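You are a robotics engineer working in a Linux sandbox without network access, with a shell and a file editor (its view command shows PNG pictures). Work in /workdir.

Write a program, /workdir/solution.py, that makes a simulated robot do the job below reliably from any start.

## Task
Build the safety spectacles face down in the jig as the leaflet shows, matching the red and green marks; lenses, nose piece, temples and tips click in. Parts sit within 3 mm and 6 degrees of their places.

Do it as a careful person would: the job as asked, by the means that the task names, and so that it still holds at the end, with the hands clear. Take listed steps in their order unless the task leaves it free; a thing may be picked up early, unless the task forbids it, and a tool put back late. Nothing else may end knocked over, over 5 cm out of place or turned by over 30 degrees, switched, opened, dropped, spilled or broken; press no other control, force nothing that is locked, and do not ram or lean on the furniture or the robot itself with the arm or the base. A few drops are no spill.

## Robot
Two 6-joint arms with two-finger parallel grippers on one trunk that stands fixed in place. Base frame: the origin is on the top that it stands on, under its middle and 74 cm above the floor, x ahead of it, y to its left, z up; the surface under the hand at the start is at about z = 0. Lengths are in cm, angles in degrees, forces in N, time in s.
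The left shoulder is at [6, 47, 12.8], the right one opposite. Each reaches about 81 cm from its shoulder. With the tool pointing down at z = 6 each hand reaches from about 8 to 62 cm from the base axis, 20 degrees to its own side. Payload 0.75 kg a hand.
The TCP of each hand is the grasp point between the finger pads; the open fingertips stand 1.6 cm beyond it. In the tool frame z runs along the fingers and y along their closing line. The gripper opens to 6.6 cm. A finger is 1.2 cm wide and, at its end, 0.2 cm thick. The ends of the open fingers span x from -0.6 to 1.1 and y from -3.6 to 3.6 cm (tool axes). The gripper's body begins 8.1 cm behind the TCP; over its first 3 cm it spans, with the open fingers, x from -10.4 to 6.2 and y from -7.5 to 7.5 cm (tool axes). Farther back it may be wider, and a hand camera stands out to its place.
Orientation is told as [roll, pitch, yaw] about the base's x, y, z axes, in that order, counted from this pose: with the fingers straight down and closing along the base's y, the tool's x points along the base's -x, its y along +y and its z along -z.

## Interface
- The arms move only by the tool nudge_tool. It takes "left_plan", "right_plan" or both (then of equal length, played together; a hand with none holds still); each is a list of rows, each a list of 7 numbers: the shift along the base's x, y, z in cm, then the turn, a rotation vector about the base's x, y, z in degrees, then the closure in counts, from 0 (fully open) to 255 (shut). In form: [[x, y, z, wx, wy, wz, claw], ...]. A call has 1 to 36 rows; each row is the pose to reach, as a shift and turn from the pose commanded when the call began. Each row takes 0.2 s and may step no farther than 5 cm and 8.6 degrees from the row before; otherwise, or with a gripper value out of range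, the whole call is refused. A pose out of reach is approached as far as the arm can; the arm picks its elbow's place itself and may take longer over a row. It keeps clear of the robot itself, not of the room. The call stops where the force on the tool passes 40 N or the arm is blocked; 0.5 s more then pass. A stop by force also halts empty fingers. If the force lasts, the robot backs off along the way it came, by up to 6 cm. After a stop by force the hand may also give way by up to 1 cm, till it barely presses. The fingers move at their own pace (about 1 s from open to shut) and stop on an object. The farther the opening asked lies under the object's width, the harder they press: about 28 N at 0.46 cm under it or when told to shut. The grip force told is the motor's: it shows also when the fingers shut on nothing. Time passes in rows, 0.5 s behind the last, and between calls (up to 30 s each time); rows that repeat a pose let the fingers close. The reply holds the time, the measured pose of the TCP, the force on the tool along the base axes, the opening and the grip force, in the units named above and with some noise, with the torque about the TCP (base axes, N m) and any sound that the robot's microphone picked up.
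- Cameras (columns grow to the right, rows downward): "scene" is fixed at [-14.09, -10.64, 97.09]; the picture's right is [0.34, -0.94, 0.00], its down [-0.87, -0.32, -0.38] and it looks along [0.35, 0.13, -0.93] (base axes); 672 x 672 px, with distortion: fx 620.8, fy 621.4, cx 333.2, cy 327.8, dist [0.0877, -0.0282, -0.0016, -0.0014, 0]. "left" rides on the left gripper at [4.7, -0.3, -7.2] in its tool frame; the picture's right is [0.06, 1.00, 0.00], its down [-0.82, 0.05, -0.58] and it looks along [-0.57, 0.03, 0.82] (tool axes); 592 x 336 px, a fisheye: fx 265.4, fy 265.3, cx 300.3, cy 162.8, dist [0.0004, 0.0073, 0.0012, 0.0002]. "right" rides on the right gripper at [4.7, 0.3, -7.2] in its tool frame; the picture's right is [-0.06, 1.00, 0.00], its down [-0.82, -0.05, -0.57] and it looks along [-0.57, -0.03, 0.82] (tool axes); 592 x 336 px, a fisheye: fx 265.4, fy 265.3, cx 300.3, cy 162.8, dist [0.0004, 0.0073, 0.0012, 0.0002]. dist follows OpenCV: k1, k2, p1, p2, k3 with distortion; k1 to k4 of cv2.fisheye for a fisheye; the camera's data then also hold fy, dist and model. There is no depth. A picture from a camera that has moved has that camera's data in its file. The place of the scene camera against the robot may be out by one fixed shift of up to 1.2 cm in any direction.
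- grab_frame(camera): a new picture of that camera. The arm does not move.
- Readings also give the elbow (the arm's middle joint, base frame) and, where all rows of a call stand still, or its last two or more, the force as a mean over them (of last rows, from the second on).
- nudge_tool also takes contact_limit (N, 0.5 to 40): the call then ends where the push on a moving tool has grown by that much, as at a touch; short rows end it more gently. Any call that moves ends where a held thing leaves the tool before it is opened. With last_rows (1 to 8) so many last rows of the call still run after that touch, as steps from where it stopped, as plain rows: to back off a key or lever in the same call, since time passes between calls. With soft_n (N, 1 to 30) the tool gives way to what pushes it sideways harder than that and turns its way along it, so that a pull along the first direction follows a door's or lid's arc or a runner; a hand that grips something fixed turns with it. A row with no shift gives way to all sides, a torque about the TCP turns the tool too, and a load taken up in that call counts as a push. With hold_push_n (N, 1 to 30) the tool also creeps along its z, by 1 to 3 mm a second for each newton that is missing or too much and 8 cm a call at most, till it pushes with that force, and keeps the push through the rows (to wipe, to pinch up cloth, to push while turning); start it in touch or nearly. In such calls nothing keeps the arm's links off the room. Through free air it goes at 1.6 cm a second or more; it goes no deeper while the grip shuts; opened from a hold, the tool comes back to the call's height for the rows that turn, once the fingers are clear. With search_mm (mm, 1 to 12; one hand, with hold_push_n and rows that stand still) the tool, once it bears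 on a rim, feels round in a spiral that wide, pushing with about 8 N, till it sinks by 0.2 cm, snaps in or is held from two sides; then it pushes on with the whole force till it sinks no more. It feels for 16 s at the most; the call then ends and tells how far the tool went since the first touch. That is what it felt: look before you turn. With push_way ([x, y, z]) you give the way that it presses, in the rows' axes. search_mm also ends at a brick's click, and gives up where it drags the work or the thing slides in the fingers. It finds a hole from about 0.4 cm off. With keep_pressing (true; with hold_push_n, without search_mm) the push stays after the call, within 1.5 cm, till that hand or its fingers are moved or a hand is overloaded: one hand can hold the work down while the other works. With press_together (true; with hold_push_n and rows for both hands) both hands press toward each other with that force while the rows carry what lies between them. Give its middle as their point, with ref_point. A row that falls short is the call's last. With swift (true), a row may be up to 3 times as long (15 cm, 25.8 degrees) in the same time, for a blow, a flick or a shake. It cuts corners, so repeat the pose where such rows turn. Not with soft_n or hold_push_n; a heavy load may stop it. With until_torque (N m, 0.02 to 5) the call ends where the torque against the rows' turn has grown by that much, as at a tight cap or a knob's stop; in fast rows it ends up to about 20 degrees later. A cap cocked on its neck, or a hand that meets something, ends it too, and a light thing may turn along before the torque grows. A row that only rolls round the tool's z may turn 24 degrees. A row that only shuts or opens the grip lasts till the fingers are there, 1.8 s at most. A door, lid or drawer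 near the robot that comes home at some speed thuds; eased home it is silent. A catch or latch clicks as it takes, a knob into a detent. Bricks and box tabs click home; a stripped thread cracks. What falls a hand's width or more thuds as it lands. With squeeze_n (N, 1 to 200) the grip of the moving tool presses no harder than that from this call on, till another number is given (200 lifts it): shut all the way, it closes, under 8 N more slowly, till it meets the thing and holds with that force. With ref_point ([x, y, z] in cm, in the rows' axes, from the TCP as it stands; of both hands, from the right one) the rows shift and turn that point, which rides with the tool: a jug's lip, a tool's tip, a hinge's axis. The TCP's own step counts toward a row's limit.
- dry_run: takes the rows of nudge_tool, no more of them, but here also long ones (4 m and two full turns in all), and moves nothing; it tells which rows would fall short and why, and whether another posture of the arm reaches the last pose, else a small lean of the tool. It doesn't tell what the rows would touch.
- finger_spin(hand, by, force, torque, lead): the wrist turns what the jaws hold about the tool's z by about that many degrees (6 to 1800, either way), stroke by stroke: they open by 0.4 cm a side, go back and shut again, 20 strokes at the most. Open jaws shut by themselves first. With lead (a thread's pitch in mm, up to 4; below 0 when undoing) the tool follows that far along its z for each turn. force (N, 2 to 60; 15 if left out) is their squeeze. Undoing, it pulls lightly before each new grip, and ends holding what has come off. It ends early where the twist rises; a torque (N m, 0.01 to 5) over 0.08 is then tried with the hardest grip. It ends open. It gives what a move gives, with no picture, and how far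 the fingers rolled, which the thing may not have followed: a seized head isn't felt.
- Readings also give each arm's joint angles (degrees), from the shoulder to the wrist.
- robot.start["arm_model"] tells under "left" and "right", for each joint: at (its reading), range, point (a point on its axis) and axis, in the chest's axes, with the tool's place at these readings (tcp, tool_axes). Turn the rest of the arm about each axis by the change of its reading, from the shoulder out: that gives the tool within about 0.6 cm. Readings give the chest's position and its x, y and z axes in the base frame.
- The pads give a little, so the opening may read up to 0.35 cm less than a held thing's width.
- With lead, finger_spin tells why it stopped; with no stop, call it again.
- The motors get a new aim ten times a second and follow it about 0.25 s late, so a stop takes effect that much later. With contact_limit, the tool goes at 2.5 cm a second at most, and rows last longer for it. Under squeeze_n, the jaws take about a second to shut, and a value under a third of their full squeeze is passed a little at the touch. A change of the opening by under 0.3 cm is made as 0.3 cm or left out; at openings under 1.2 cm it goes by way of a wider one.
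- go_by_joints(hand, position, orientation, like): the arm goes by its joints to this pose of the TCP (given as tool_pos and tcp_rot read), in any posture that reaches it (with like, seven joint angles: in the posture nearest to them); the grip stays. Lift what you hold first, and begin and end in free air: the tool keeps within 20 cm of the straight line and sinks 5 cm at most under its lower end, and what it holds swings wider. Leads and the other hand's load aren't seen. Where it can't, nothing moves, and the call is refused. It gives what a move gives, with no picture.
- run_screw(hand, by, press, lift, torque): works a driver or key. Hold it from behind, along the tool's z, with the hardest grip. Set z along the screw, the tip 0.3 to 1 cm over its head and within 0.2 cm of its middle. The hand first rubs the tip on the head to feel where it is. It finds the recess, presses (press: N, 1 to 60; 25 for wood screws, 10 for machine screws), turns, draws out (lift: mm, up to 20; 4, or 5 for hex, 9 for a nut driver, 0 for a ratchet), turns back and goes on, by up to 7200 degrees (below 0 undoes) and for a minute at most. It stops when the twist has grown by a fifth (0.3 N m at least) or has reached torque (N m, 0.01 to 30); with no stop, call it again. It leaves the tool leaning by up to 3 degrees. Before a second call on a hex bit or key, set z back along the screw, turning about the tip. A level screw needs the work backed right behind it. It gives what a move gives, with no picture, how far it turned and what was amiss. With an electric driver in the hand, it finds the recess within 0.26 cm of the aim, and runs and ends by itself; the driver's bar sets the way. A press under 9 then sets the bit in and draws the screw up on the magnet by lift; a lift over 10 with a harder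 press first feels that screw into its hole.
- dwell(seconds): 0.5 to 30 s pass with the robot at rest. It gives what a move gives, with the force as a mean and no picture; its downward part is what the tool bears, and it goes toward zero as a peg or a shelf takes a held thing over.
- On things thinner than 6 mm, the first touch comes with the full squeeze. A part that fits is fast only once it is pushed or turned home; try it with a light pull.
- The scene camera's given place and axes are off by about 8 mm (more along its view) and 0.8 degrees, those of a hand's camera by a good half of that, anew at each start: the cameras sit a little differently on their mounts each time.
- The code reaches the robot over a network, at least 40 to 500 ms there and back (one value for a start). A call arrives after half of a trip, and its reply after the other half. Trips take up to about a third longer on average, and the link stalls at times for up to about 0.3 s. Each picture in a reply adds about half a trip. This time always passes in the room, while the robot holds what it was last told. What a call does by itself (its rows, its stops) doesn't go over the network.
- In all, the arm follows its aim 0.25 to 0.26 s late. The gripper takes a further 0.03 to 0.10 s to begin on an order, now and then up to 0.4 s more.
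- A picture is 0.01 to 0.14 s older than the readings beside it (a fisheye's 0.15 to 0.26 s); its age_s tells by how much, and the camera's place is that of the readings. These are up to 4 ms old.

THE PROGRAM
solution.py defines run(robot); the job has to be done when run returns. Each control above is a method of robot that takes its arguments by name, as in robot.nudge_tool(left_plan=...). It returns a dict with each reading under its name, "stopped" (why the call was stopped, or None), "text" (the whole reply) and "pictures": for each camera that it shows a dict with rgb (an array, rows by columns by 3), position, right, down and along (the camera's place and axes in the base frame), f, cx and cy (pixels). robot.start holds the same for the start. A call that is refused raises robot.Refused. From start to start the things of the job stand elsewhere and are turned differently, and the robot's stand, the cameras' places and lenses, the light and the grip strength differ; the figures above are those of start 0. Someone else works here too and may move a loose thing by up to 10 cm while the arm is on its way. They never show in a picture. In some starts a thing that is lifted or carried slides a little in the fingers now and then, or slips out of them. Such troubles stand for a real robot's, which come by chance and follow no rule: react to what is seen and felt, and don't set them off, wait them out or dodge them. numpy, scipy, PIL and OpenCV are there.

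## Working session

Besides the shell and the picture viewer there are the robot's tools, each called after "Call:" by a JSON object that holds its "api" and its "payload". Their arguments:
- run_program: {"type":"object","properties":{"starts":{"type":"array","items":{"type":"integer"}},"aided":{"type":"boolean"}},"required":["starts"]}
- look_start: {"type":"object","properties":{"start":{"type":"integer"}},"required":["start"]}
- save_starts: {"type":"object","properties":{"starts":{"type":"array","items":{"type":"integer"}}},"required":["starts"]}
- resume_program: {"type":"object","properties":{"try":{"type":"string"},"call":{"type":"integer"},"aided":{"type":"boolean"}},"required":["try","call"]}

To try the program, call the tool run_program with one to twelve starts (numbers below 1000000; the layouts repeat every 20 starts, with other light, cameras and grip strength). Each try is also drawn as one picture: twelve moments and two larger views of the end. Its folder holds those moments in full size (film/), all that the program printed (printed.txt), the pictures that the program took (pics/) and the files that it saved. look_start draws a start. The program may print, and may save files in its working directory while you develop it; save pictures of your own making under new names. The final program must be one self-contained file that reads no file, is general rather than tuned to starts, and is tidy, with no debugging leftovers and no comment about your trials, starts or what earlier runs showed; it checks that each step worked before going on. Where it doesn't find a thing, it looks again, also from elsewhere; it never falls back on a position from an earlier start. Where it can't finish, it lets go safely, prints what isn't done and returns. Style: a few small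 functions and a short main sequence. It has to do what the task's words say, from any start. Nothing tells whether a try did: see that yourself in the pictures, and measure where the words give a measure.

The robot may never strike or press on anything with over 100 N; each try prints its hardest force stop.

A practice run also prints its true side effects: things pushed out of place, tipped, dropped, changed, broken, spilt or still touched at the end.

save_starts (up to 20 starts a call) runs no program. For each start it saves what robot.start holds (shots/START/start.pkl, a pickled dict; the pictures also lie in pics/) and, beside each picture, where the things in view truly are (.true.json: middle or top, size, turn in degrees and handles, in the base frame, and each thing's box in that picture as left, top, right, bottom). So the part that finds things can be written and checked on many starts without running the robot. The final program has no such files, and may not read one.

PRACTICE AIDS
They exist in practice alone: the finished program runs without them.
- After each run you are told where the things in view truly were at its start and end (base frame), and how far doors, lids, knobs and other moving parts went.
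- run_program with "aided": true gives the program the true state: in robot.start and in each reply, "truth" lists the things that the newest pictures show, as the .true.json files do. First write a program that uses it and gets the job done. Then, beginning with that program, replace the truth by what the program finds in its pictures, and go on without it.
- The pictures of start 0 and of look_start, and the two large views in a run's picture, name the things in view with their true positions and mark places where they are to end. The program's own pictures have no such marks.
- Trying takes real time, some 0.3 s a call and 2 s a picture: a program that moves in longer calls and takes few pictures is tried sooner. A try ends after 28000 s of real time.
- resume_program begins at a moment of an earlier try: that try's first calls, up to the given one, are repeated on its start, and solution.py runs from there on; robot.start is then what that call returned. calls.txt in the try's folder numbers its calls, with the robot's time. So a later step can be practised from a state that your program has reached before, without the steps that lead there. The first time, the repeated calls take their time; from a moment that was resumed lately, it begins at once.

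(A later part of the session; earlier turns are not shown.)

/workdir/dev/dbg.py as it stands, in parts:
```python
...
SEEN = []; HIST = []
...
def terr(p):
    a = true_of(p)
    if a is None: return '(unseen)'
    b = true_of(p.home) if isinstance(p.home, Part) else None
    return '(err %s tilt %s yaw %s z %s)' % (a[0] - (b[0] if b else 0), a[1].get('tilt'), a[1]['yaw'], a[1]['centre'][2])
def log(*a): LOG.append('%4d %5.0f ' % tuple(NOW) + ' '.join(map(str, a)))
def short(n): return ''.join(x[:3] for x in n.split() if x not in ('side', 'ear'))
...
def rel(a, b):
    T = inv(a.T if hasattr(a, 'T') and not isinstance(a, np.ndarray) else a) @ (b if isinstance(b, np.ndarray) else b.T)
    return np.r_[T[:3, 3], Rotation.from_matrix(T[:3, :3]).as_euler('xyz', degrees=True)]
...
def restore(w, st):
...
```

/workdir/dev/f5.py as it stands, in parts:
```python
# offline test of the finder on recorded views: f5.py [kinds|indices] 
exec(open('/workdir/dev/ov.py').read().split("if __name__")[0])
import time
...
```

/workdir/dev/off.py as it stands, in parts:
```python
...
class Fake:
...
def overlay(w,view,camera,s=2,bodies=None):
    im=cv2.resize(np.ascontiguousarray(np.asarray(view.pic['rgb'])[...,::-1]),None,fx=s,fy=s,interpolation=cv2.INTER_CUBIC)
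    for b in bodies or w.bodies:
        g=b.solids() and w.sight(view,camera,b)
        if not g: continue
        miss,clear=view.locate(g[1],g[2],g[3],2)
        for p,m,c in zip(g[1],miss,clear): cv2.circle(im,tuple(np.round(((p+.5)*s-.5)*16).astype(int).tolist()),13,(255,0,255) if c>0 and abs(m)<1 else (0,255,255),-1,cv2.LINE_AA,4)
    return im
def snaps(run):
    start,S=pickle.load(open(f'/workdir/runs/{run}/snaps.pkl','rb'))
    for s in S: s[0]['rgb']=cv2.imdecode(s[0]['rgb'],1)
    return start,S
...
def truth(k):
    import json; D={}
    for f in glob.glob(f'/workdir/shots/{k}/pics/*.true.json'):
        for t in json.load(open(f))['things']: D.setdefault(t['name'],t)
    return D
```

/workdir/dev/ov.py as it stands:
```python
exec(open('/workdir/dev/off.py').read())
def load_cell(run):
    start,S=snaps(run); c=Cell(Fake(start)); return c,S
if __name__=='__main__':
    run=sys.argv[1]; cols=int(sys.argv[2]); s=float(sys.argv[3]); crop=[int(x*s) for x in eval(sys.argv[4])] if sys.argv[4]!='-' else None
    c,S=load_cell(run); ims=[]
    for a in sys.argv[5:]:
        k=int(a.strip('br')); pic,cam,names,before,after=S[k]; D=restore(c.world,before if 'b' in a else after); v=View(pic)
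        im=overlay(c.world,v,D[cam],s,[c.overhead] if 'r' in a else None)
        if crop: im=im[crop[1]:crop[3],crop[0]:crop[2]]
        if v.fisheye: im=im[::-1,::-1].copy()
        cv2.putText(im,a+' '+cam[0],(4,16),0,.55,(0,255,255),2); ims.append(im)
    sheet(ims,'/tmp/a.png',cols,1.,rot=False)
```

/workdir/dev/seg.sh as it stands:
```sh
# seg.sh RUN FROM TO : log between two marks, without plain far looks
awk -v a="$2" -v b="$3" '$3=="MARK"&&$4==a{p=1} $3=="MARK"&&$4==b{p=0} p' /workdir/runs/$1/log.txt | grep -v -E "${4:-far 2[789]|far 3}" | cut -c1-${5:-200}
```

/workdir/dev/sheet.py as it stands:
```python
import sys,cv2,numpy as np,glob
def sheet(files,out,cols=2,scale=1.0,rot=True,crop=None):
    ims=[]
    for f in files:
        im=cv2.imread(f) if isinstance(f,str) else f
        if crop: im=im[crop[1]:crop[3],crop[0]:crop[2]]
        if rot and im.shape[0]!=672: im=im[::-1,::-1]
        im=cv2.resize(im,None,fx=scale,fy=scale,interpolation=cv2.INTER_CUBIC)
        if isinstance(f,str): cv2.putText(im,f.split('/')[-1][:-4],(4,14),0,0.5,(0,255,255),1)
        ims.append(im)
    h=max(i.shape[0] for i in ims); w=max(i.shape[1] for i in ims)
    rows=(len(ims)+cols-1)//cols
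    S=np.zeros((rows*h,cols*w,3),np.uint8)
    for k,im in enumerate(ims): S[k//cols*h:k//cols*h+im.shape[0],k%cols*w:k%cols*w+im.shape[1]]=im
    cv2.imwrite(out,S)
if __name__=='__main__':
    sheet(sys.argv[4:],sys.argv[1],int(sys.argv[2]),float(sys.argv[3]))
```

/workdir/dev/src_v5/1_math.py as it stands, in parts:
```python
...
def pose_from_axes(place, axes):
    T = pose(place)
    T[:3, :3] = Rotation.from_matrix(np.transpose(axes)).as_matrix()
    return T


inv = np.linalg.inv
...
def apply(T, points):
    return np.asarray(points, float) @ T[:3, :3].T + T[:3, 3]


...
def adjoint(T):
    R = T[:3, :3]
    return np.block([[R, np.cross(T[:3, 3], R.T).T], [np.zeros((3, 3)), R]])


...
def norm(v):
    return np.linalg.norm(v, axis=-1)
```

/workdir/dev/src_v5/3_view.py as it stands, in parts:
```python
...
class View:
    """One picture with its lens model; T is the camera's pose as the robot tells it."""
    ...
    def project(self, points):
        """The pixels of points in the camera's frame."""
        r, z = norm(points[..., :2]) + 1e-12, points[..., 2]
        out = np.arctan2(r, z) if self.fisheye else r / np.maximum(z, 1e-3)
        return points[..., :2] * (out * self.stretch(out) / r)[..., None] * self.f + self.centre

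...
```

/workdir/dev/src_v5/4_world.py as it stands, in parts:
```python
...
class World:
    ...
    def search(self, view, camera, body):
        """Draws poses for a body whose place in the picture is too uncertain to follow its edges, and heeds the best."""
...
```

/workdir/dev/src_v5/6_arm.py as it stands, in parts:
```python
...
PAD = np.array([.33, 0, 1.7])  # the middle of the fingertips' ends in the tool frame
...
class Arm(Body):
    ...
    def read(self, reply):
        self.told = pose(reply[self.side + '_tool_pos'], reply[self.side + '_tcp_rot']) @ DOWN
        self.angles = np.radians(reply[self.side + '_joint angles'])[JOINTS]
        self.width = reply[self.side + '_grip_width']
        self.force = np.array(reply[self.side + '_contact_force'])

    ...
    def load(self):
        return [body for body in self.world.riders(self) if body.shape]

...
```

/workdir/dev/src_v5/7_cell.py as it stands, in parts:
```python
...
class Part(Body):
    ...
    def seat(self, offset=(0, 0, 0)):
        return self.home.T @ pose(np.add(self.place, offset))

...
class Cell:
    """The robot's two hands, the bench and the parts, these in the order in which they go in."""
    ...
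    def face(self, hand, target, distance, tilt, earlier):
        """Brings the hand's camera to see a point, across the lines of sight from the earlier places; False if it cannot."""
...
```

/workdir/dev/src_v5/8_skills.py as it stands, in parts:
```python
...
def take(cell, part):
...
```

```bash
cd /workdir; export OMP_NUM_THREADS=1 OPENBLAS_NUM_THREADS=1; sh dev/seg.sh 032_start56 nospie0 nospie1 | cut -c1-210 | sed -n 1,45p; grep " END " runs/032_start56/log.txt | head -4 | cut -c1-250
```

```text
 349   543 MARK nospie0
 353   555    look 95 s 0.1s ben:0.99 
 355   568   face r True far 16 az -120 el 68
 356   568    look 96 r 0.6s ben:0.91 fra:0.90 
 359   580   face r True far 16 az 160 el 53
 360   580    look 97 r 0.2s ben:1.00 
 362   587   face r True far 16 az 99 el 69
 363   587    look 98 r 0.4s ben:0.95 fra:0.92 
 363   587   recognise (array([ 36.46,  -1.36,   0.57,  -1.85, -13.32, 170.75]), '0.91') nospie [ -3.76 -30.1   -2.23   0.03  -0.09   0.21] (err [-15.32 -21.87   1.01] tilt 14 yaw 80.0 z 0.8)
 363   587    look 99 r 0.1s nospie:0.95 
 363   587    look 100 r 0.1s nospie:0.97 
 363   587    look 101 r 0.1s nospie:0.97 
 363   587    look 102 r 0.1s nospie:0.71 
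 363   587    look 103 r 0.1s nospie:0.53 
 363   587    look 104 r 0.1s nospie:0.70 
 363   587    look 105 r 0.1s nospie:0.46 
 363   587    look 106 r 0.1s nospie:0.36 
 363   587    look 107 r 0.1s nospie:0.67 
 363   587   examine True nospie [  9.47  -8.08  -2.95  -0.15 -13.99 170.  ] (err [ 0.01 -0.16  0.05] tilt 14 yaw 80.0 z 0.8) [37.29 -1.6   0.57]
 371   623    look 108 l 0.4s ben:1.00 nospie:0.98  |nospie moved [-0.05 -0.02  0.03 -0.22  0.2  -0.05]
 373   625    look 109 l 0.2s ben:1.00 nospie:0.97  |nospie moved [-0.01 -0.01 -0.02  0.22  0.15  0.23]
 374   627    go True 1 [ 0.05  0.01  0.03 -0.18 -0.52 -0.02] [ 2. -2.  2.]
 379   632    look 110 l 0.8s ben:1.00 nospie:0.54  |nospie moved [-0.06  0.05  0.05 -0.4   0.06 -0.83] |fra moved [-0.01 -0.04  0.02 -0.02 -0.02 -0.01]
 379   632   take nospie [  9.34  -8.04   0.42  -0.79 -14.31 168.99] (err [-0.02 -0.24  0.01] tilt 14 yaw 80.0 z 4.2) inhand [ 0.18  0.05  0.16 -0.11 -0.35 -1.14] grip left direct w1.52 open 2.9 [  0.
 385   660   face r True far 25 az -101 el 37
 386   660    look 111 l 1.9s ben:0.94 fra:0.87 nospie:0.72  |nospie moved [-0.05  0.01 -0.03  0.56 -0.4  -0.03] |fra moved [ 0.02  0.05 -0.05 -0.22 -0.21  0.05]
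 387   660    look 112 r 2.0s ben:0.93 fra:0.77 nospie:0.66  |nospie moved [ 0.15  0.02  0.   -0.14  2.48 -0.13] |fra moved [ 0.08  0.01 -0.1  -0.17 -0.5  -0.07]
 395   673     sink 7 off [-0.   -0.03 -0.05] F [ 2. -4.  0.] lead [ 0.4   0.19 -0.87]
 399   678     sink 3 off [-0.02  0.07 -0.02] F [-4.  5.  0.] lead [ 0.45 -0.23 -1.24]
 400   678    look 113 l 0.6s ben:0.91 fra:0.87 nospie:0.89  |nospie moved [ 0.02 -0.05  0.02  0.79 -1.84  0.53] |fra moved [ 0.02 -0.    0.01 -0.01  0.24  0.08]
 401   678    look 114 r 1.9s ben:0.96 fra:0.85 nospie:0.73  |nospie moved [-0.08 -0.02 -0.3  -0.31  5.25 -0.2 ] |fra moved [-0.01 -0.01  0.   -0.03  0.02 -0.01]
 408   689     sink 7 off [-0.07 -0.02  0.02] F [ 2. -2.  1.] lead [ 0.66  0.15 -1.29]
 408   689   hover nospie [-0.07 -0.02  0.79  0.82  2.84  0.9 ] (err [-0.32 -0.04 -0.02] tilt 3 yaw -88.0 z 4.9)
 413   694     sink 5 off [0.05 0.01 0.34] F [ 3. -3. 11.] lead [-0.15 -0.   -0.42]
 415   713    search ['the left tool went since the first touch: [0.15, -0.22, 0.0]']
 415   713   plug l w1.47 nospie [ 0.15 -0.2   0.46  0.34  3.13  1.03] (err [-0.1  -0.12  0.05] tilt 3 yaw -88.0 z 4.5)
 422   719    look 115 l 0.6s ben:0.93 fra:0.94 nospie:1.00  |nospie moved [-0.08 -0.01  0.18  0.26 -5.94  0.23] |fra moved [ 0.1  -0.1  -0.03  0.09 -0.   -0.07]
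 423   719    look 116 r 1.7s ben:0.95 fra:0.75 nospie:0.38  |nospie moved [-0.   -0.04 -0.01 -0.02  0.06 -0.01] |fra moved [ 0.   -0.04 -0.01 -0.03  0.02  0.  ]
 429   729     sink 5 off [ 0.01 -0.02  0.02] F [-3.  3.  0.] lead [ 0.32  0.21 -1.9 ]
 433   733     sink 4 off [ 0.08 -0.03 -0.22] F [ 1. -2.  2.] lead [ 0.05  0.48 -1.95]
 434   733    look 117 l 0.6s ben:0.82 fra:0.85 nospie:0.98  |nospie moved [-0.   -0.   -0.01 -0.27  0.11  0.15] |fra moved [-0.01  0.01  0.   -0.03  0.1   0.05]
 435   733    look 118 r 1.7s ben:0.95 fra:0.84 nospie:0.62  |nospie moved [ 0.01 -0.01  0.01 -0.03  0.09  0.03] |fra moved [-0.   -0.01  0.01 -0.    0.03  0.  ]
 440   742     sink 5 off [-0.04  0.    0.01] F [ 1. -2.  1.] lead [ 0.32  0.46 -2.01]
 440   742   hover nospie [-0.04  0.    0.78 -0.43 -0.26  0.33] (err [-0.32 -0.1   0.11] tilt 1 yaw -89.0 z 4.7)
 443   746     sink 3 off [-0.01 -0.03  0.54] F [2. 0. 7.] lead [ 0.01  0.09 -0.34]
  69   108 END fra True [ 0.03  0.02 -0.   -0.    0.    0.03] (err [ 0.13 -0.2  -0.06] tilt 0 yaw -90.0 z 3.6) frame [ 0.03  0.02 -0.   -0.    0.    0.03] (err [ 0.13 -0.2  -0.06] tilt 0 yaw -90.0 z 3.6)
 248   368 END redlen True [-0.02  0.01 -0.01  0.03  0.08 -0.08] (err [-0.1  -0.04  0.08] tilt 0 yaw -90.0 z 3.5) frame [-0.03  0.05  0.03 -0.05  0.01  0.09] (err [ 0.23 -0.22 -0.04] tilt 0 yaw -90.0 z 3.6)
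 349   543 END grelen True [-0.01  0.02 -0.01  0.21  0.05  0.06] (err [-0.04 -0.03  0.07] tilt 0 yaw -91.0 z 3.5) frame [-0.07  0.05  0.04 -0.02  0.1  -0.25] (err [ 0.23 -0.21 -0.03] tilt 0 yaw -90.0 z 3.6)
 664  1116 END nospie False [-0.68 -0.71  2.87 -0.63  0.1   1.6 ] (err [-1.64 -0.47  0.16] tilt 8 yaw -81.0 z 7.2) frame [-0.79  0.1   0.33  0.29  7.2   7.5 ] (err [ 1.45  0.24 -0.15] tilt 8 yaw -82.0 z 4.0)
```

```bash
cd /workdir; export OMP_NUM_THREADS=1 OPENBLAS_NUM_THREADS=1; cat > dev/zv.py <<'E'
# zv.py cols half scale RUN:part:k,k[r|b] ... : zoomed crops round a part
exec(open('/workdir/dev/ov.py').read().split("if __name__")[0])
cols=int(sys.argv[1]); half=int(sys.argv[2]); s=float(sys.argv[3]); ims=[]
for a in sys.argv[4:]:
    run,name,ks=a.split(':'); c,S=load_cell(run); p=[p for p in c.parts if short(p.name)==name][0]
    for k in ks.split(','):
        pic,cam,names,before,after=S[int(k.strip('br'))]; D=restore(c.world,before if 'b' in k else after); v=View(pic)
        im=overlay(c.world,v,D[cam],s,[c.overhead] if 'r' in k else None)
        m=np.clip(v.project(apply(inv(D[cam].T)@p.T,np.zeros((1,3))))[0],half,v.size-half)
        x,y=((m-half)*s).astype(int); n=int(2*half*s); im=im[y:y+n,x:x+n]
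        im=im[::-1,::-1].copy() if v.fisheye else im.copy()
        cv2.putText(im,run[-2:]+':'+k+' '+cam[0],(4,16),0,.55,(0,255,255),2); ims.append(im)
sheet(ims,'/tmp/a.png',cols,1.,rot=False)
E
python dev/zv.py 3 45 5 032_start56:nospie:117,118,118r 032_start45:nospie:143,144,144r
```

```text
(no output)
```

View /tmp/a.png

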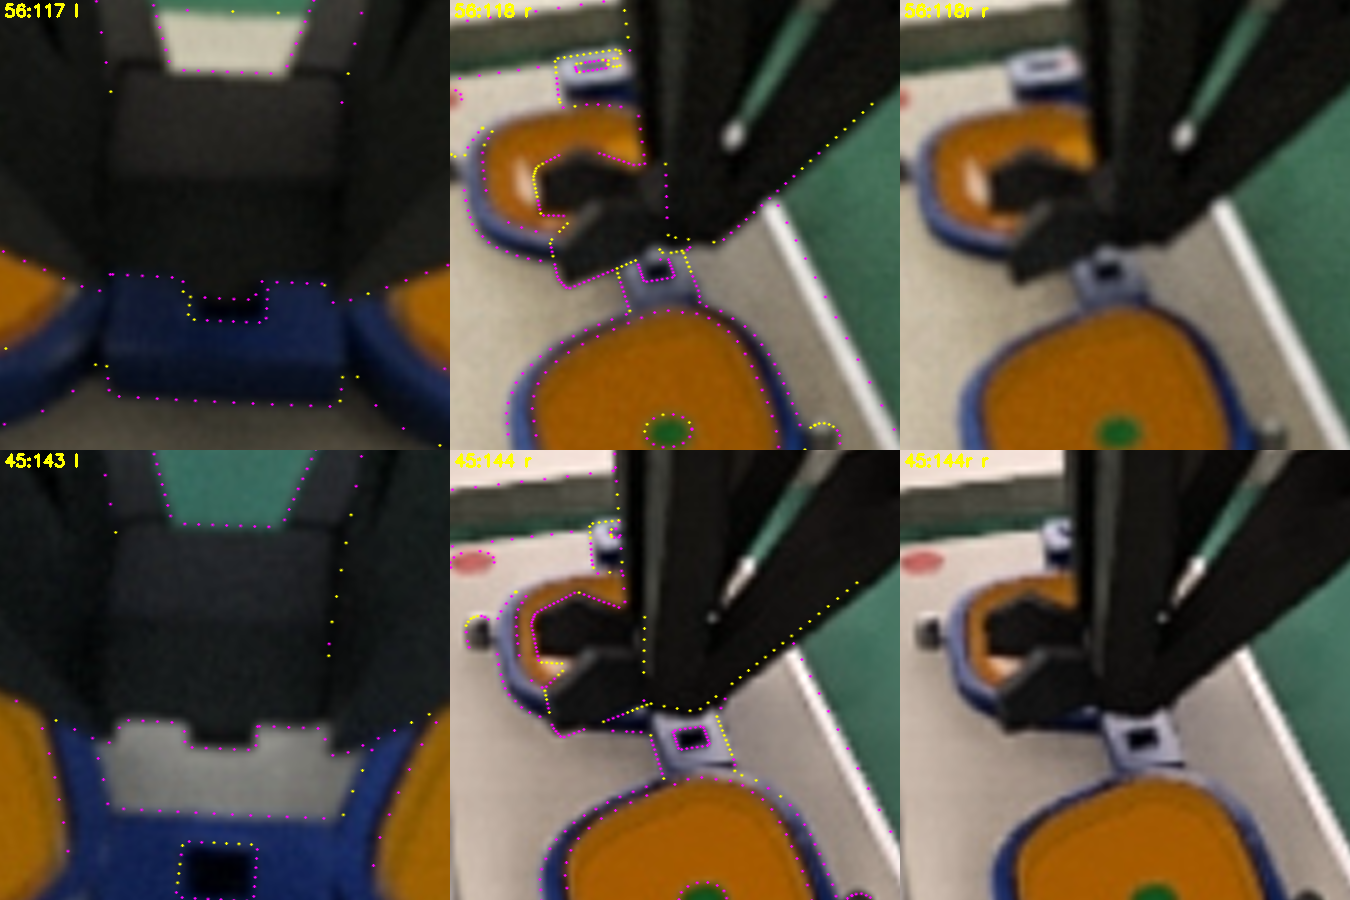

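```bash
cd /workdir; cat > dev/hv.py <<'E'
import glob,re,sys,numpy as np
part=sys.argv[1]
for d in sorted(glob.glob('/workdir/runs/03[%s]_*'%sys.argv[2])):
    L=open(d+'/log.txt').read().split('\n'); face='';take='';E=[];cur=''
    for i,l in enumerate(L):
        w=l.split()
        if len(w)<4: continue
        if w[2]=='MARK': cur=w[3]; E=[]; face=''
        if w[2]=='face': face=' '.join(w[3:])
        if w[2]=='take' and 'grip' in l: take=re.sub(r'\s+',' ',l.split(' grip ')[1]); face=''
        if w[2]=='hover' and 'err' in l:
            e=re.search(r'err \[([^\]]*)\]',l).group(1).split(); E.append('(%+.2f %+.2f %+.2f)'%tuple(map(float,e)))
        if w[2]=='END' and re.search(part,cur) and E: print(d[-7:],cur,w[4][0],take.replace(' direct','').replace('open ','o')[:60],'|',face.replace('True ',''),'|',len(E),*E[:3])
E
python dev/hv.py nospie 012
```

```text
_start0 nospie0 T right w1.52 o2.9 [ 0.1 0. 0.3 0. -10. 180. ] | l far 21 az 81 el 24 | 1 (-0.05 -0.13 +0.11)
_start1 nospie0 T left w1.52 o2.9 [ 0.2 0. 0.3 0. -10. 0. ] | r far 25 az -120 el 22 | 1 (-0.14 +0.00 +0.17)
start10 nospie0 T right w1.52 o2.9 [ 0.2 0. 0.3 0. -5. 0. ] | l far 21 az 81 el 23 | 1 (-0.02 -0.07 +0.12)
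start13 nospie0 T right w1.52 o2.9 [ 0.1 0. 0.3 0. 15. 0. ] | l far 22 az 101 el 24 | 1 (-0.06 +0.03 +0.18)
start15 nospie0 T left w1.52 o2.9 [ 0.2 0. 0.3 0. -10. 0. ] | r far 25 az -120 el 22 | 1 (-0.00 -0.12 +0.05)
start19 nospie0 T right w1.52 o2.9 [ 0.2 0. 0.3 0. -10. 0. ] | l far 21 az 99 el 22 | 1 (-0.04 -0.06 +0.06)
_start9 nospie0 T right w1.52 o2.9 [ 0.2 -0. 0.3 0. 15. 180. ] | l far 21 az 82 el 22 | 1 (+0.17 +0.11 +0.18)
start21 nospie1 T left w1.52 o2.9 [ 0.2 0. 0.3 -0. -10. 0. ] | r far 25 az -79 el 37 | 1 (+0.07 -0.04 +0.15)
start22 nospie0 T right w1.52 o2.9 [ 0.2 0. 0.3 0. -10. 0. ] | l far 21 az 99 el 24 | 1 (-0.01 -0.08 +0.05)
start23 nospie4 T right w1.52 o2.9 [ 0.2 -0. 0.3 0. -10. 0. ] | l far 21 az 81 el 23 | 1 (-0.00 -0.03 +0.09)
start24 nospie1 T left w1.52 o2.9 [ 0.2 -0. 0.3 -0. -10. 0. ] | r far 25 az -81 el 36 | 1 (-0.11 -0.13 +0.14)
start25 nospie0 T left w1.52 o2.9 [ 0.1 0. 0.3 0. -20. 180. ] | r far 25 az -81 el 37 | 1 (-0.21 -0.15 +0.12)
start26 nospie2 T right w1.52 o2.9 [ 0.2 0. 0.3 0. -10. -0. ] | l far 21 az 80 el 22 | 1 (+0.05 -0.07 +0.07)
start28 nospie0 T right w1.52 o2.9 [ 0.2 0. 0.3 -0. -10. 0. ] | l far 21 az 82 el 21 | 1 (+0.00 +0.01 +0.15)
start32 nospie0 T left w1.52 o2.9 [ 0.2 -0. 0.3 0. -25. 0. ] | r far 25 az -81 el 37 | 1 (-0.05 +0.01 +0.15)
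start35 nospie0 T left w1.52 o2.9 [ 0.2 0. 0.3 0. -10. 0. ] | r far 26 az -81 el 38 | 1 (-0.05 -0.02 -0.04)
start39 nospie0 T right w1.52 o2.9 [ 0.2 0. 0.3 -0. -10. 0. ] | l far 17 az 81 el 21 | 1 (-0.01 +0.04 +0.13)
start40 nospie0 T right w1.52 o2.9 [ 0.1 -0. 0.3 0. -10. 180. ] | l far 17 az 101 el 22 | 1 (+0.01 +0.00 +0.08)
start41 nospie0 T left w1.52 o2.9 [ 0.2 -0. 0.3 0. -10. -0. ] | r far 25 az -100 el 37 | 1 (-0.10 -0.09 +0.05)
start43 nospie0 T right w1.52 o2.2 [ 0.2 -0. 0.3 -0. -10. 0. ] | l far 21 az 81 el 22 | 1 (+0.04 -0.08 +0.12)
start45 nospie0 F left w1.52 o2.9 [ 0.1 0. 0.3 0. -20. 180. ] | r far 25 az -101 el 37 | 8 (+0.03 -0.10 +0.12) (+0.26 +0.04 +0.06) (+0.12 +0.08 +0.06)
start45 nospie1 F left w1.52 o2.9 [ 0.1 0. 0.3 0. -20. 180. ] | r far 26 az -101 el 37 | 8 (+0.26 +0.01 +0.11) (+0.19 -0.02 +0.10) (+0.31 +0.03 +0.03)
start45 nospie2 F left w1.52 o2.9 [ 0.1 0. 0.3 0. -20. 180. ] | r far 26 az -101 el 37 | 8 (+0.13 -0.00 +0.06) (+0.17 +0.01 +0.02) (+0.22 +0.10 +0.09)
start45 nospie3 F left w1.52 o2.9 [ 0.1 0. 0.3 0. -20. 180. ] | r far 26 az -100 el 37 | 8 (+0.23 +0.03 +0.10) (+0.15 +0.05 +0.02) (+0.20 -0.08 +0.08)
start45 nospie4 F left w1.52 o2.9 [ 0.1 0. 0.3 0. -20. 180. ] | r far 26 az -101 el 37 | 8 (+0.16 -0.02 +0.04) (+0.26 -0.02 +0.03) (+0.09 +0.06 +0.11)
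start45 nospie5 F left w1.52 o2.9 [ 0.1 0. 0.3 0. -20. 180. ] | r far 25 az -101 el 37 | 8 (+0.16 +0.02 +0.13) (+0.15 -0.04 +0.15) (+0.16 -0.08 +0.16)
start48 nospie1 T right w1.52 o2.9 [ 0.2 0. 0.3 0. -10. -0. ] | l far 17 az 80 el 22 | 1 (+0.03 +0.08 +0.10)
start51 nospie0 T right w1.52 o2.9 [ 0.2 0. 0.3 0. -10. 0. ] | l far 21 az 80 el 23 | 1 (+0.06 -0.07 +0.12)
start52 nospie0 T left w1.52 o2.9 [ 0.2 0. 0.3 0. -25. 0. ] | r far 21 az -63 el 38 | 1 (-0.02 -0.01 +0.13)
start54 nospie0 T right w1.52 o2.9 [ 0.2 -0. 0.3 -0. -10. -0. ] | l far 21 az 81 el 23 | 1 (-0.02 +0.04 +0.05)
start56 nospie0 F left w1.52 o2.9 [ 0.1 0. 0.3 0. -20. 180. ] | r far 25 az -101 el 37 | 8 (-0.32 -0.04 -0.02) (-0.32 -0.10 +0.11) (-0.34 +0.05 -0.01)
start56 nospie1 F left w1.52 o2.9 [ 0.1 0. 0.3 0. -20. 180. ] | r far 22 az -101 el 37 | 8 (-0.30 -0.00 +0.10) (-0.34 -0.03 +0.09) (-3.80 -0.17 -1.73)
start56 nospie2 F left w1.52 o2.9 [ 0.1 0. 0.3 0. -20. 180. ] | r far 25 az -79 el 37 | 8 (-3.90 -0.13 -1.65) (-3.78 -0.16 -1.70) (-3.80 -0.14 -1.65)
start56 nospie3 F left w1.52 o2.9 [ 0.1 0. 0.3 0. -20. 180. ] | r far 22 az -101 el 39 | 8 (-3.79 -0.13 -1.63) (-3.84 -0.12 -1.63) (-3.80 -0.12 -1.59)
start56 nospie4 F left w1.52 o2.9 [ 0.1 0. 0.3 0. -20. 180. ] | r far 22 az -100 el 40 | 8 (-3.41 -0.07 -1.76) (-3.37 -0.14 -1.73) (-3.30 -0.10 -1.71)
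start56 nospie5 F left w1.52 o2.9 [ 0.1 0. 0.3 0. -20. 180. ] | r far 18 az -120 el 23 | 8 (-3.62 -0.30 -1.62) (-3.57 -0.25 -1.59) (-3.56 -0.25 -1.67)
start57 nospie0 T left w1.52 o2.9 [ 0.2 -0. 0.3 0. -10. -0. ] | r far 26 az -81 el 38 | 1 (+0.01 -0.03 +0.19)
start58 nospie0 T right w1.52 o2.9 [ 0.2 0. 0.3 0. -5. 0. ] | l far 22 az 78 el 24 | 1 (-0.08 +0.05 +0.13)
```

```bash
cd /workdir; export OMP_NUM_THREADS=1 OPENBLAS_NUM_THREADS=1; cat > dev/el.py <<'E'
# el.py RUN part k0 k1 : error of the estimate (part less its home) after each look
exec(open('/workdir/dev/ov.py').read().split("if __name__")[0])
def setup(run):
    c,S=load_cell(run); H=dict(pickle.load(open(f'/workdir/runs/{run}/truth.pkl','rb')))
    N={int(w[3]):int(w[0]) for w in map(str.split,open(f'/workdir/runs/{run}/log.txt')) if len(w)>3 and w[2]=='look'}
    return c,S,H,N
if __name__=='__main__':
    run=sys.argv[1]; c,S,H,N=setup(run); p=[p for p in c.parts if short(p.name)==sys.argv[2]][0]
    for k in range(int(sys.argv[3]),int(sys.argv[4])):
        D=restore(c.world,S[k][4]); SEEN[:]=H.get(N[k],[])
        pick=np.eye(len(c.world.cov))[p.slot]-np.eye(len(c.world.cov))[p.home.slot]; A=adjoint(inv(p.T))@pick; sd=np.sqrt(np.diag(A@c.world.cov@A.T))
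        print(k,N[k],S[k][1][0],'%.2f'%(p.match or 0),rel(p.seat(),p),terr(p),'sd',sd[:3],np.degrees(sd[3:]).round(1))
E
python dev/el.py 032_start56 nospie 110 130;python dev/el.py 032_start45 nospie 128 146
```

```text
110 379 l 0.54 [  9.34  -8.04   0.42  -0.79 -14.31 168.99] (err [-0.02 -0.24  0.01] tilt 14 yaw 80.0 z 4.2) sd [0.09 0.07 0.1 ] [1.8 2.7 1.7]
111 386 l 0.72 [ 0.07 -0.03  3.11  0.38  0.74 -0.21] (err [-0.1   0.07  0.06] tilt 1 yaw -89.0 z 7.1) sd [0.07 0.03 0.06] [1.5 1.7 1.5]
112 387 r 0.66 [ 0.18 -0.03  3.21  0.41  3.72 -0.25] (err [ 0.03 -0.03  0.21] tilt 1 yaw -89.0 z 7.1) sd [0.07 0.04 0.11] [1.7 3.9 1.5]
113 400 l 0.89 [ 0.28  0.02  1.39  1.19 -2.16  0.82] (err [-0.02 -0.01  0.2 ] tilt 3 yaw -88.0 z 5.2) sd [0.06 0.03 0.06] [1.5 2.  1.4]
114 401 r 0.73 [0.22 0.01 1.09 0.92 3.06 0.74] (err [-0.03 -0.01 -0.02] tilt 3 yaw -88.0 z 5.2) sd [0.07 0.04 0.14] [1.6 4.7 1.4]
115 422 l 1.00 [ 0.08  0.19  3.18  0.21 -5.89  0.25] (err [-0.04 -0.02  0.03] tilt 6 yaw -89.0 z 7.1) sd [0.06 0.02 0.06] [1.4 2.2 1.3]
116 423 r 0.38 [ 0.07  0.19  3.18  0.23 -5.86  0.23] (err [-0.04 -0.02  0.03] tilt 6 yaw -89.0 z 7.1) sd [0.06 0.02 0.06] [1.4 2.2 1.3]
117 434 l 0.98 [ 0.35 -0.03  1.11 -0.45 -0.18  0.31] (err [-0.03 -0.04  0.05] tilt 1 yaw -89.0 z 5.1) sd [0.06 0.02 0.05] [1.3 1.7 1.2]
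118 435 r 0.62 [ 0.35 -0.03  1.12 -0.48 -0.11  0.34] (err [-0.02 -0.04  0.06] tilt 1 yaw -89.0 z 5.1) sd [0.05 0.02 0.04] [1.2 1.5 1.1]
119 451 l 1.00 [ 0.32  0.2   3.04 -0.05  0.57  0.53] (err [-0.15 -0.01  0.09] tilt 1 yaw -89.0 z 7.0) sd [0.05 0.02 0.05] [1.2 1.5 1.1]
120 452 r 0.71 [ 0.43  0.2   3.08 -0.2   1.41  0.61] (err [-0.04 -0.01  0.15] tilt 1 yaw -89.0 z 7.0) sd [0.06 0.04 0.11] [1.4 3.9 1.3]
121 468 l 0.95 [ 0.31 -0.04  1.26 -0.49 -1.39  0.09] (err [-0.07  0.06  0.08] tilt 1 yaw -90.0 z 5.2) sd [0.06 0.03 0.05] [1.2 1.9 1.2]
122 469 r 0.73 [ 0.27 -0.05  1.04 -0.73  4.75  0.03] (err [0.03 0.05 0.06] tilt 1 yaw -90.0 z 5.1) sd [0.07 0.04 0.11] [1.5 3.8 1.4]
123 485 l 1.00 [ 0.15 -0.03  3.22  0.36 -5.72 -0.13] (err [-0.06 -0.02  0.07] tilt 6 yaw -90.0 z 7.1) sd [0.06 0.03 0.06] [1.3 1.7 1.2]
124 486 r 0.33 [ 0.15 -0.03  3.21  0.35 -5.71 -0.13] (err [-0.06 -0.02  0.06] tilt 6 yaw -90.0 z 7.1) sd [0.06 0.03 0.06] [1.3 1.7 1.2]
125 496 l 0.95 [ 0.43 -0.17  1.31 -0.27 -0.8  -0.27] (err [-0.05 -0.07  0.04] tilt 1 yaw -90.0 z 5.3) sd [0.05 0.02 0.05] [1.2 1.7 1.1]
126 497 r 0.58 [ 0.44 -0.17  1.32 -0.3  -0.68 -0.27] (err [-0.04 -0.07  0.05] tilt 1 yaw -90.0 z 5.3) sd [0.05 0.02 0.04] [1.2 1.6 1.1]
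127 520 l 0.98 [ 0.33  0.07  3.05 -0.21  0.3   0.18] (err [-0.05 -0.02 -0.01] tilt 1 yaw -90.0 z 7.1) sd [0.05 0.02 0.05] [1.2 1.6 1.1]
128 521 r 0.71 [ 0.47  0.08  3.1  -0.35  1.73  0.21] (err [ 0.1  -0.12  0.07] tilt 1 yaw -90.0 z 7.1) sd [0.06 0.04 0.11] [1.4 3.7 1.3]
129 536 l 0.95 [ 0.32  0.09  1.37  0.31 -2.22 -0.21] (err [ 0.03 -0.11  0.08] tilt 2 yaw -90.0 z 5.3) sd [0.05 0.02 0.05] [1.1 1.7 1.1]
128 378 l 0.46 [ -5.79 -10.94   1.23   0.47 -34.71  48.69] (err [ 0.07 -0.12 -0.24] tilt 34 yaw -42.0 z 4.9) sd [0.1  0.06 0.09] [2.  2.8 1.9]
129 385 l 0.62 [-0.07  0.01  3.14  0.01  0.88  0.03] (err [-0.14 -0.09  0.09] tilt 1 yaw -91.0 z 7.1) sd [0.08 0.04 0.07] [1.5 1.8 1.7]
130 386 r 0.41 [-0.07  0.01  3.14  0.02  0.88  0.03] (err [-0.14 -0.1   0.09] tilt 1 yaw -91.0 z 7.1) sd [0.08 0.04 0.07] [1.5 1.8 1.7]
131 393 l 1.00 [-0.25 -0.05  1.36 -0.02  0.12 -0.39] (err [-0.13 -0.04  0.1 ] tilt 0 yaw -91.0 z 5.3) sd [0.07 0.02 0.07] [1.3 1.3 1.4]
132 394 r 0.76 [-0.23 -0.05  1.37 -0.05 -0.08 -0.24] (err [-0.11 -0.14  0.21] tilt 1 yaw -91.0 z 5.2) sd [0.05 0.02 0.05] [1.2 1.3 1.3]
133 415 l 1.00 [-0.35 -0.12  3.23 -0.23 -1.13  0.74] (err [-0.04 -0.03  0.05] tilt 2 yaw -90.0 z 7.2) sd [0.05 0.02 0.05] [1.1 1.4 1.2]
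134 416 r 0.68 [-0.25 -0.12  3.2  -0.58  0.59  1.09] (err [ 0.07 -0.03  0.15] tilt 2 yaw -90.0 z 7.1) sd [0.08 0.04 0.19] [1.4 6.4 1.4]
135 426 l 0.97 [-0.43  0.11  1.41  0.67 -3.14  0.16] (err [-0.04  0.    0.1 ] tilt 2 yaw -91.0 z 5.3) sd [0.06 0.02 0.05] [1.  1.7 1.2]
136 427 r 0.73 [-0.42  0.11  1.42  0.67 -3.38  0.15] (err [-0.03  0.    0.11] tilt 2 yaw -91.0 z 5.3) sd [0.05 0.02 0.04] [1.  1.5 1.1]
137 456 l 0.98 [-0.45  0.06  3.2  -0.29 -0.37 -0.6 ] (err [-0.13 -0.12  0.13] tilt 1 yaw -92.0 z 7.1) sd [0.06 0.02 0.04] [1.  1.4 1.1]
138 457 r 0.64 [-0.43  0.06  3.21 -0.31 -0.48 -0.63] (err [-0.12 -0.12  0.14] tilt 1 yaw -92.0 z 7.1) sd [0.05 0.02 0.04] [0.9 1.4 1.1]
139 467 l 0.98 [-0.3   0.27  1.34  0.65  0.39 -0.36] (err [-0.07  0.07  0.09] tilt 2 yaw -91.0 z 5.3) sd [0.05 0.02 0.04] [0.9 1.2 1. ]
140 468 r 0.74 [-0.29  0.27  1.34  0.63  0.29 -0.35] (err [-0.07  0.07  0.09] tilt 2 yaw -91.0 z 5.3) sd [0.04 0.02 0.03] [0.8 1.1 1. ]
141 492 l 0.98 [-0.03 -0.14  2.68  0.86  0.21 -1.05] (err [-0.01  0.08 -0.17] tilt 1 yaw -92.0 z 6.9) sd [0.05 0.02 0.04] [0.9 1.4 1. ]
142 493 r 0.06 [-0.03 -0.14  2.68  0.87  0.22 -1.07] (err [-0.01  0.08 -0.17] tilt 1 yaw -92.0 z 6.9) sd [0.05 0.02 0.04] [0.9 1.4 1. ]
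143 505 l 1.00 [-0.41  0.03  1.71  0.18  0.02 -0.13] (err [0.01 0.03 0.15] tilt 1 yaw -91.0 z 5.6) sd [0.05 0.02 0.04] [0.8 1.2 0.9]
144 506 r 0.71 [-0.32  0.02  1.6   0.15 -0.61 -0.29] (err [-0.01  0.03  0.04] tilt 1 yaw -91.0 z 5.6) sd [0.07 0.03 0.16] [1.2 5.1 1.3]
145 533 l 1.00 [-0.18  0.06  2.89 -0.87 -0.84 -0.66] (err [-0.06 -0.02 -0.08] tilt 1 yaw -91.0 z 7.0) sd [0.07 0.02 0.06] [1.  1.7 1.2]
```

```bash
cd /workdir; export OMP_NUM_THREADS=1 OPENBLAS_NUM_THREADS=1; cat > dev/cc.py <<'E'
# cc.py RUN side key n0 n1 : readings against the truth, call by call
exec(open('/workdir/dev/off.py').read())
run,side,key=sys.argv[1:4]; start,_=pickle.load(open(f'/workdir/runs/{run}/snaps.pkl','rb')); c=Cell(Fake(start)); h=[h for h in c.hands if h.side==side][0]
H=dict(pickle.load(open(f'/workdir/runs/{run}/truth.pkl','rb')))
for n,k,kw,r,P in pickle.load(open(f'/workdir/runs/{run}/calls.pkl','rb')):
    if not int(sys.argv[4])<=n<=int(sys.argv[5]): continue
    t=[t for t in H.get(n,[]) if key in t['name']]; s='%d %s %.1f '%(n,k[:4],r.get('time_s',0))
    if side+'_plan' in kw: s+='cmd %s '%np.array(kw[side+'_plan'][-1][:3])
    if side+'_tool_pos' in r: h.read(r); s+='pad %s q %s F %s '%(apply(h.told,PAD),np.degrees(h.angles).round(1),h.force.round(0))
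    if side in P: p=P[side]; s+='campad %s '%apply(pose_from_axes(p[0],p[1:])@inv(h.told_mount),PAD)
    print(' '.join((s+' '.join('%s t%s'%(x['centre'],x['tilt']) for x in t)).split()))
E
python dev/cc.py 032_start56 left nose 422 445
```

```text
422 grab 0.0 campad [27.68 7.38 6.47] [26.2, 7.1, 7.1] t6
423 grab 0.0 [26.2, 7.1, 7.1] t6
424 nudg 723.8 cmd [-0.04 -0.19 -1.72] pad [27.05 7.44 6.09] q [ 54.5 30.2 77.7 16.3 84.9 -129.5] F [-5. 6. -1.] [25.9, 7.2, 6.8] t1
425 nudg 724.9 cmd [ 0.26 -0.12 -0.25] pad [27.38 7.27 5.72] q [ 54.3 31.1 76.9 16.4 85. -129.8] F [-5. 6. -0.] [26.2, 7.0, 6.4] t1
426 nudg 725.9 cmd [ 0.1 -0.03 -0.25] pad [27.45 7.3 5.52] q [ 54.1 31.4 76.8 16.4 85. -130. ] F [-4. 6. -0.] [26.3, 7.1, 6.2] t1
427 nudg 727.0 cmd [ 0.06 -0.05 -0.25] pad [27.51 7.25 5.32] q [ 54.1 31.7 76.7 16.4 84.7 -130. ] F [-4. 5. 0.] [26.4, 7.0, 6.0] t1
428 nudg 728.0 cmd [ 0.03 -0.02 -0.07] pad [27.53 7.23 5.31] q [ 54.1 31.7 76.7 16.4 84.7 -129.9] F [-3. 3. 1.] [26.4, 7.0, 6.0] t1
429 nudg 729.1 cmd [ 0.04 -0.02 -0.06] pad [27.59 7.19 5.27] q [ 54.1 31.8 76.6 16.4 84.6 -129.9] F [-3. 3. 0.] [26.5, 6.9, 6.0] t1
430 nudg 730.2 cmd [-0.01 0.02 -0.25] pad [27.65 7.12 5.08] q [ 54.1 32.1 76.6 16.4 84.3 -129.9] F [-2. 3. 2.] [26.5, 6.9, 5.7] t1
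431 nudg 731.3 cmd [-0.04 0.05 -0.25] pad [27.75 6.99 4.99] q [ 54.1 32.1 76.6 16.4 83.8 -129.9] F [ 1. -0. 2.] [26.6, 6.7, 5.7] t1
432 nudg 732.3 cmd [-0.09 0.11 -0.25] pad [27.74 7.03 4.79] q [ 54.1 32.1 76.9 16.4 83.4 -130. ] F [ 1. -2. 2.] [26.6, 6.8, 5.5] t1
433 nudg 733.4 cmd [-0.08 0.09 -0.13] pad [27.65 7.18 4.44] q [ 54.1 32.1 77.7 16.4 82.9 -130. ] F [ 1. -2. 2.] [26.5, 6.9, 5.1] t1
434 grab 0.0 campad [27.91 7.19 4.36] [26.5, 6.9, 5.1] t1
435 grab 0.0 [26.5, 6.9, 5.1] t1
436 nudg 737.9 cmd [-0.18 0.02 -0.05] pad [27.55 7.23 4.32] q [ 54.1 32.2 77.9 16.4 82.8 -130. ] F [ 1. -2. 1.] [26.4, 7.0, 5.0] t1
437 nudg 739.0 cmd [ 0. 0. -0.2] pad [27.57 7.19 4.17] q [ 54.1 32.2 78. 16.4 82.4 -130. ] F [ 2. -3. 1.] [26.4, 6.9, 4.9] t1
438 nudg 740.0 cmd [-0.01 0.04 -0.05] pad [27.52 7.27 4.1 ] q [ 54.2 32.2 78.2 16.4 82.4 -130. ] F [ 2. -2. 2.] [26.4, 7.0, 4.8] t1
439 nudg 741.1 cmd [ 0.03 -0.03 -0.05] pad [27.54 7.24 4.06] q [ 54.2 32.2 78.3 16.4 82.2 -130.2] F [ 1. -2. 2.] [26.4, 7.0, 4.7] t1
440 nudg 742.2 cmd [ 0.02 -0.01 -0.05] pad [27.52 7.24 4.02] q [ 54.2 32.2 78.3 16.4 82.2 -130.2] F [ 1. -2. 1.] [26.4, 7.0, 4.7] t1
441 nudg 743.4 cmd [ 0.04 -0. -0.15] pad [27.55 7.2 3.97] q [ 54.2 32.2 78.4 16.4 82. -130.3] F [ 2. -4. 2.] [26.4, 6.9, 4.7] t1
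442 nudg 744.4 cmd [ 0.01 0.03 -0.15] pad [27.56 7.2 3.94] q [ 54.2 32.3 78.5 16.4 81.8 -130.3] F [ 2. -2. 3.] [26.4, 6.9, 4.6] t1
443 nudg 745.5 cmd [-0.01 0.03 -0.15] pad [27.55 7.2 3.91] q [ 54.2 32.3 78.5 16.5 81.8 -130.3] F [2. 0. 7.] [26.4, 6.9, 4.6] t1
444 nudg 746.5 cmd [-0.01 -0.09 0.34] pad [27.54 7.2 3.91] q [ 54.2 32.3 78.5 16.5 81.8 -130.3] F [-1. 2. 1.] [26.4, 6.9, 4.6] t1
445 nudg 764.0 cmd [0. 0. 0.] pad [27.81 6.86 3.9 ] q [ 54.1 33.1 77.2 16.6 82.3 -129.3] F [ 2. 3. 16.] [26.7, 6.6, 4.6] t1
```

```bash
cd /workdir; export OMP_NUM_THREADS=1 OPENBLAS_NUM_THREADS=1; cat > dev/cm.py <<'E'
exec(open('/workdir/dev/off.py').read())
np.set_printoptions(precision=3)
for run in sys.argv[1:]:
  start,_=pickle.load(open(f'/workdir/runs/{run}/snaps.pkl','rb')); c=Cell(Fake(start)); CL=pickle.load(open(f'/workdir/runs/{run}/calls.pkl','rb'))
  for h in c.hands:
    side=h.side; R=[]; same=[]
    for n,k,kw,r,P in CL:
        if side+'_tool_pos' in r: h.read(r)
        if side in P:
            p=P[side]; (same if k!='grab_frame' else R).append((h.told.copy(),pose_from_axes(p[0],p[1:])))
    for name,R in (('grab',R),('same',same)):
        if not R: continue
        T=np.array([r[0] for r in R]); E=np.array([r[1] for r in R]); 
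        raw=np.array([apply(e@inv(h.told_mount),PAD)-apply(t,PAD) for t,e in R])
        A=np.concatenate([T[:,:3,:3],np.tile(np.eye(3),(len(T),1,1))],2).reshape(-1,6); b=(E[:,:3,3]-T[:,:3,3]).ravel(); x=np.linalg.lstsq(A,b,rcond=None)[0]
        rv=Rotation.from_matrix(E[:,:3,:3]@h.told_mount[:3,:3].T@T[:,:3,:3].transpose(0,2,1)).as_rotvec(degrees=True)
        print(run[-2:],side[0],name,len(R),'raw rms',raw.std(0),'max',abs(raw).max(0),'mount',x[:3],'base',x[3:],'res',(A@x-b).reshape(-1,3).std(0),'rot',rv.mean(0).round(2),rv.std(0).round(2))
print([k for k in CL[5][3]],[(k,list(r),list(P)) for n,k,kw,r,P in CL if k=='grab_frame'][0])
E
python dev/cm.py 032_start56 032_start45 032_start52 032_start57 032_start43
```

```text
56 l grab 187 raw rms [0.117 0.065 0.052] max [0.414 0.173 0.223] mount [ 4.748 -0.283 -7.162] base [ 0.136 -0.011 -0.076] res [0.022 0.019 0.035] rot [-0.    0.1  -0.06] [0.06 0.06 0.06]
56 r grab 182 raw rms [0.035 0.033 0.039] max [0.12  0.195 0.239] mount [ 4.736  0.281 -7.173] base [ 0.069 -0.013 -0.111] res [0.019 0.02  0.034] rot [0.08 0.01 0.01] [0.05 0.04 0.04]
45 l grab 259 raw rms [0.05  0.043 0.03 ] max [0.285 0.205 0.122] mount [ 4.748 -0.288 -7.153] base [-0.135 -0.022 -0.065] res [0.018 0.019 0.021] rot [ 0.03 -0.06 -0.01] [0.04 0.04 0.04]
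45 r grab 266 raw rms [0.022 0.039 0.033] max [0.103 0.156 0.126] mount [ 4.554  0.268 -6.883] base [-0.075 -0.004 -0.098] res [0.015 0.021 0.021] rot [ 0.02 -0.05  0.03] [0.04 0.04 0.05]
52 l grab 166 raw rms [0.067 0.041 0.036] max [0.265 0.213 0.132] mount [ 4.752 -0.279 -7.156] base [ 0.065  0.055 -0.037] res [0.023 0.02  0.026] rot [-0.05 -0.15  0.04] [0.07 0.06 0.07]
52 r grab 124 raw rms [0.033 0.025 0.032] max [0.158 0.1   0.15 ] mount [ 4.747  0.273 -7.15 ] base [ 0.035  0.024 -0.059] res [0.022 0.021 0.028] rot [-0.1  -0.11  0.05] [0.06 0.06 0.07]
57 l grab 135 raw rms [0.053 0.074 0.054] max [0.278 0.205 0.173] mount [ 4.759 -0.285 -7.141] base [ 0.122  0.034 -0.046] res [0.02  0.025 0.03 ] rot [ 0.02 -0.01 -0.03] [0.06 0.06 0.05]
57 r grab 119 raw rms [0.054 0.045 0.042] max [0.141 0.153 0.208] mount [ 4.749  0.287 -7.161] base [ 0.064  0.018 -0.1  ] res [0.02  0.018 0.029] rot [-0.02  0.01 -0.03] [0.06 0.04 0.05]
43 l grab 58 raw rms [0.036 0.04  0.03 ] max [0.189 0.164 0.159] mount [ 4.769 -0.288 -7.139] base [-0.1    0.023 -0.028] res [0.02  0.025 0.024] rot [ 0.04 -0.04 -0.04] [0.07 0.06 0.04]
43 r grab 65 raw rms [0.024 0.022 0.034] max [0.103 0.08  0.082] mount [ 4.762  0.281 -7.134] base [-0.056  0.016 -0.047] res [0.018 0.021 0.033] rot [-0.02 -0.03  0.06] [0.05 0.05 0.06]
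['stopped', 'taken'] ('grab_frame', ['stopped', 'taken'], ['left'])
```

```bash
cd /workdir; export OMP_NUM_THREADS=1 OPENBLAS_NUM_THREADS=1; cat > dev/cm2.py <<'E'
exec(open('/workdir/dev/off.py').read())
np.set_printoptions(precision=3); ALL=[]; Z=[]
for d in sorted(glob.glob('/workdir/runs/032_*')):
  run=d.split('/')[-1]; start,_=pickle.load(open(f'{d}/snaps.pkl','rb')); c=Cell(Fake(start)); CL=pickle.load(open(f'{d}/calls.pkl','rb'))
  for h in c.hands:
    side=h.side; R=[]; last=np.zeros(3); age=0; prev=None; rows=0
    for n,k,kw,r,P in CL:
        if side+'_tool_pos' in r:
            before=apply(h.told,PAD); h.read(r)
            if side+'_plan' in kw: last=apply(h.told,PAD)-before; age=0; pl=np.array(kw[side+'_plan']); rows=len(pl)
            else:
                age+=1
                if age<4: Z.append((age,norm(last),*(apply(h.told,PAD)-before)))
        if side in P: p=P[side]; R.append((h.told.copy(),pose_from_axes(p[0],p[1:]),last,age))
    T=np.array([r[0] for r in R]); E=np.array([r[1] for r in R])
    A=np.concatenate([T[:,:3,:3],np.tile(np.eye(3),(len(T),1,1))],2).reshape(-1,6); b=(E[:,:3,3]-T[:,:3,3]).ravel(); x=np.linalg.lstsq(A,b,rcond=None)[0]
    ALL+=[(r[3],norm(r[2]),*e,e@r[2]/(norm(r[2])+1e-9)) for r,e in zip(R,(b-A@x).reshape(-1,3))]
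ALL=np.array(ALL); Z=np.array(Z)
for a in (0,1):
  for lo,hi in ((0,.15),(.15,.4),(.4,1),(1,3),(3,99)):
    m=((ALL[:,0]>0)==a)&(ALL[:,1]>=lo)&(ALL[:,1]<hi)
    if m.sum()>3: print('age',a,lo,hi,m.sum(),'mean',ALL[m,2:].mean(0),'sd',ALL[m,2:].std(0),'max',abs(ALL[m,2:]).max(0))
for a in (1,2,3):
  for lo,hi in ((0,.4),(.4,3),(3,99)):
    m=(Z[:,0]==a)&(Z[:,1]>=lo)&(Z[:,1]<hi)
    if m.sum()>3: print('idle',a,lo,hi,m.sum(),Z[m,2:].mean(0),Z[m,2:].std(0),abs(Z[m,2:]).max(0))
E
python dev/cm2.py
```

```text
age 0 0 0.15 244 mean [-0.001 -0.    -0.003  0.003] sd [0.018 0.018 0.019 0.018] max [0.064 0.075 0.065 0.068]
age 0 0.15 0.4 351 mean [-0.003  0.    -0.002  0.008] sd [0.02  0.018 0.026 0.024] max [0.105 0.072 0.11  0.133]
age 0 0.4 1 274 mean [-0.001  0.002 -0.002  0.021] sd [0.023 0.023 0.038 0.03 ] max [0.107 0.094 0.225 0.227]
age 0 1 3 488 mean [ 0.002 -0.001  0.01   0.041] sd [0.023 0.024 0.049 0.032] max [0.114 0.111 0.17  0.164]
age 0 3 99 200 mean [-0.001 -0.005 -0.012  0.034] sd [0.028 0.037 0.037 0.029] max [0.101 0.141 0.154 0.137]
age 1 0 0.15 17 mean [ 0.    -0.004 -0.006  0.01 ] sd [0.016 0.013 0.013 0.011] max [0.028 0.026 0.032 0.036]
age 1 0.15 0.4 31 mean [ 0.002  0.008  0.003 -0.005] sd [0.015 0.023 0.018 0.02 ] max [0.037 0.032 0.054 0.049]
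age 1 0.4 1 37 mean [-0.006 -0.005  0.003  0.005] sd [0.016 0.015 0.019 0.017] max [0.039 0.029 0.048 0.041]
age 1 1 3 112 mean [ 0.001  0.    -0.002 -0.001] sd [0.016 0.014 0.02  0.016] max [0.041 0.045 0.082 0.054]
age 1 3 99 694 mean [ 0.001  0.001 -0.001 -0.001] sd [0.016 0.016 0.016 0.016] max [0.051 0.059 0.077 0.062]
idle 1 0 0.4 57 [ 0.024 -0.015  0.103] [0.043 0.047 0.128] [0.12  0.143 0.367]
idle 1 0.4 3 229 [ 0.01  -0.019  0.127] [0.079 0.095 0.237] [0.179 0.253 0.67 ]
idle 1 3 99 262 [-0.023 -0.002 -0.002] [0.059 0.071 0.102] [0.216 0.203 0.56 ]
idle 2 0 0.4 55 [ 0.008 -0.007  0.055] [0.023 0.021 0.073] [0.054 0.063 0.245]
idle 2 0.4 3 229 [ 0.002 -0.005  0.063] [0.038 0.035 0.102] [0.142 0.116 0.243]
idle 2 3 99 250 [-0.013  0.002  0.008] [0.037 0.029 0.063] [0.18  0.114 0.22 ]
idle 3 0 0.4 25 [ 0.001 -0.003  0.016] [0.009 0.011 0.035] [0.023 0.033 0.09 ]
idle 3 0.4 3 148 [-0.    -0.     0.032] [0.022 0.018 0.062] [0.089 0.096 0.19 ]
idle 3 3 99 226 [-0.007  0.001  0.003] [0.021 0.021 0.038] [0.073 0.103 0.15 ]
```

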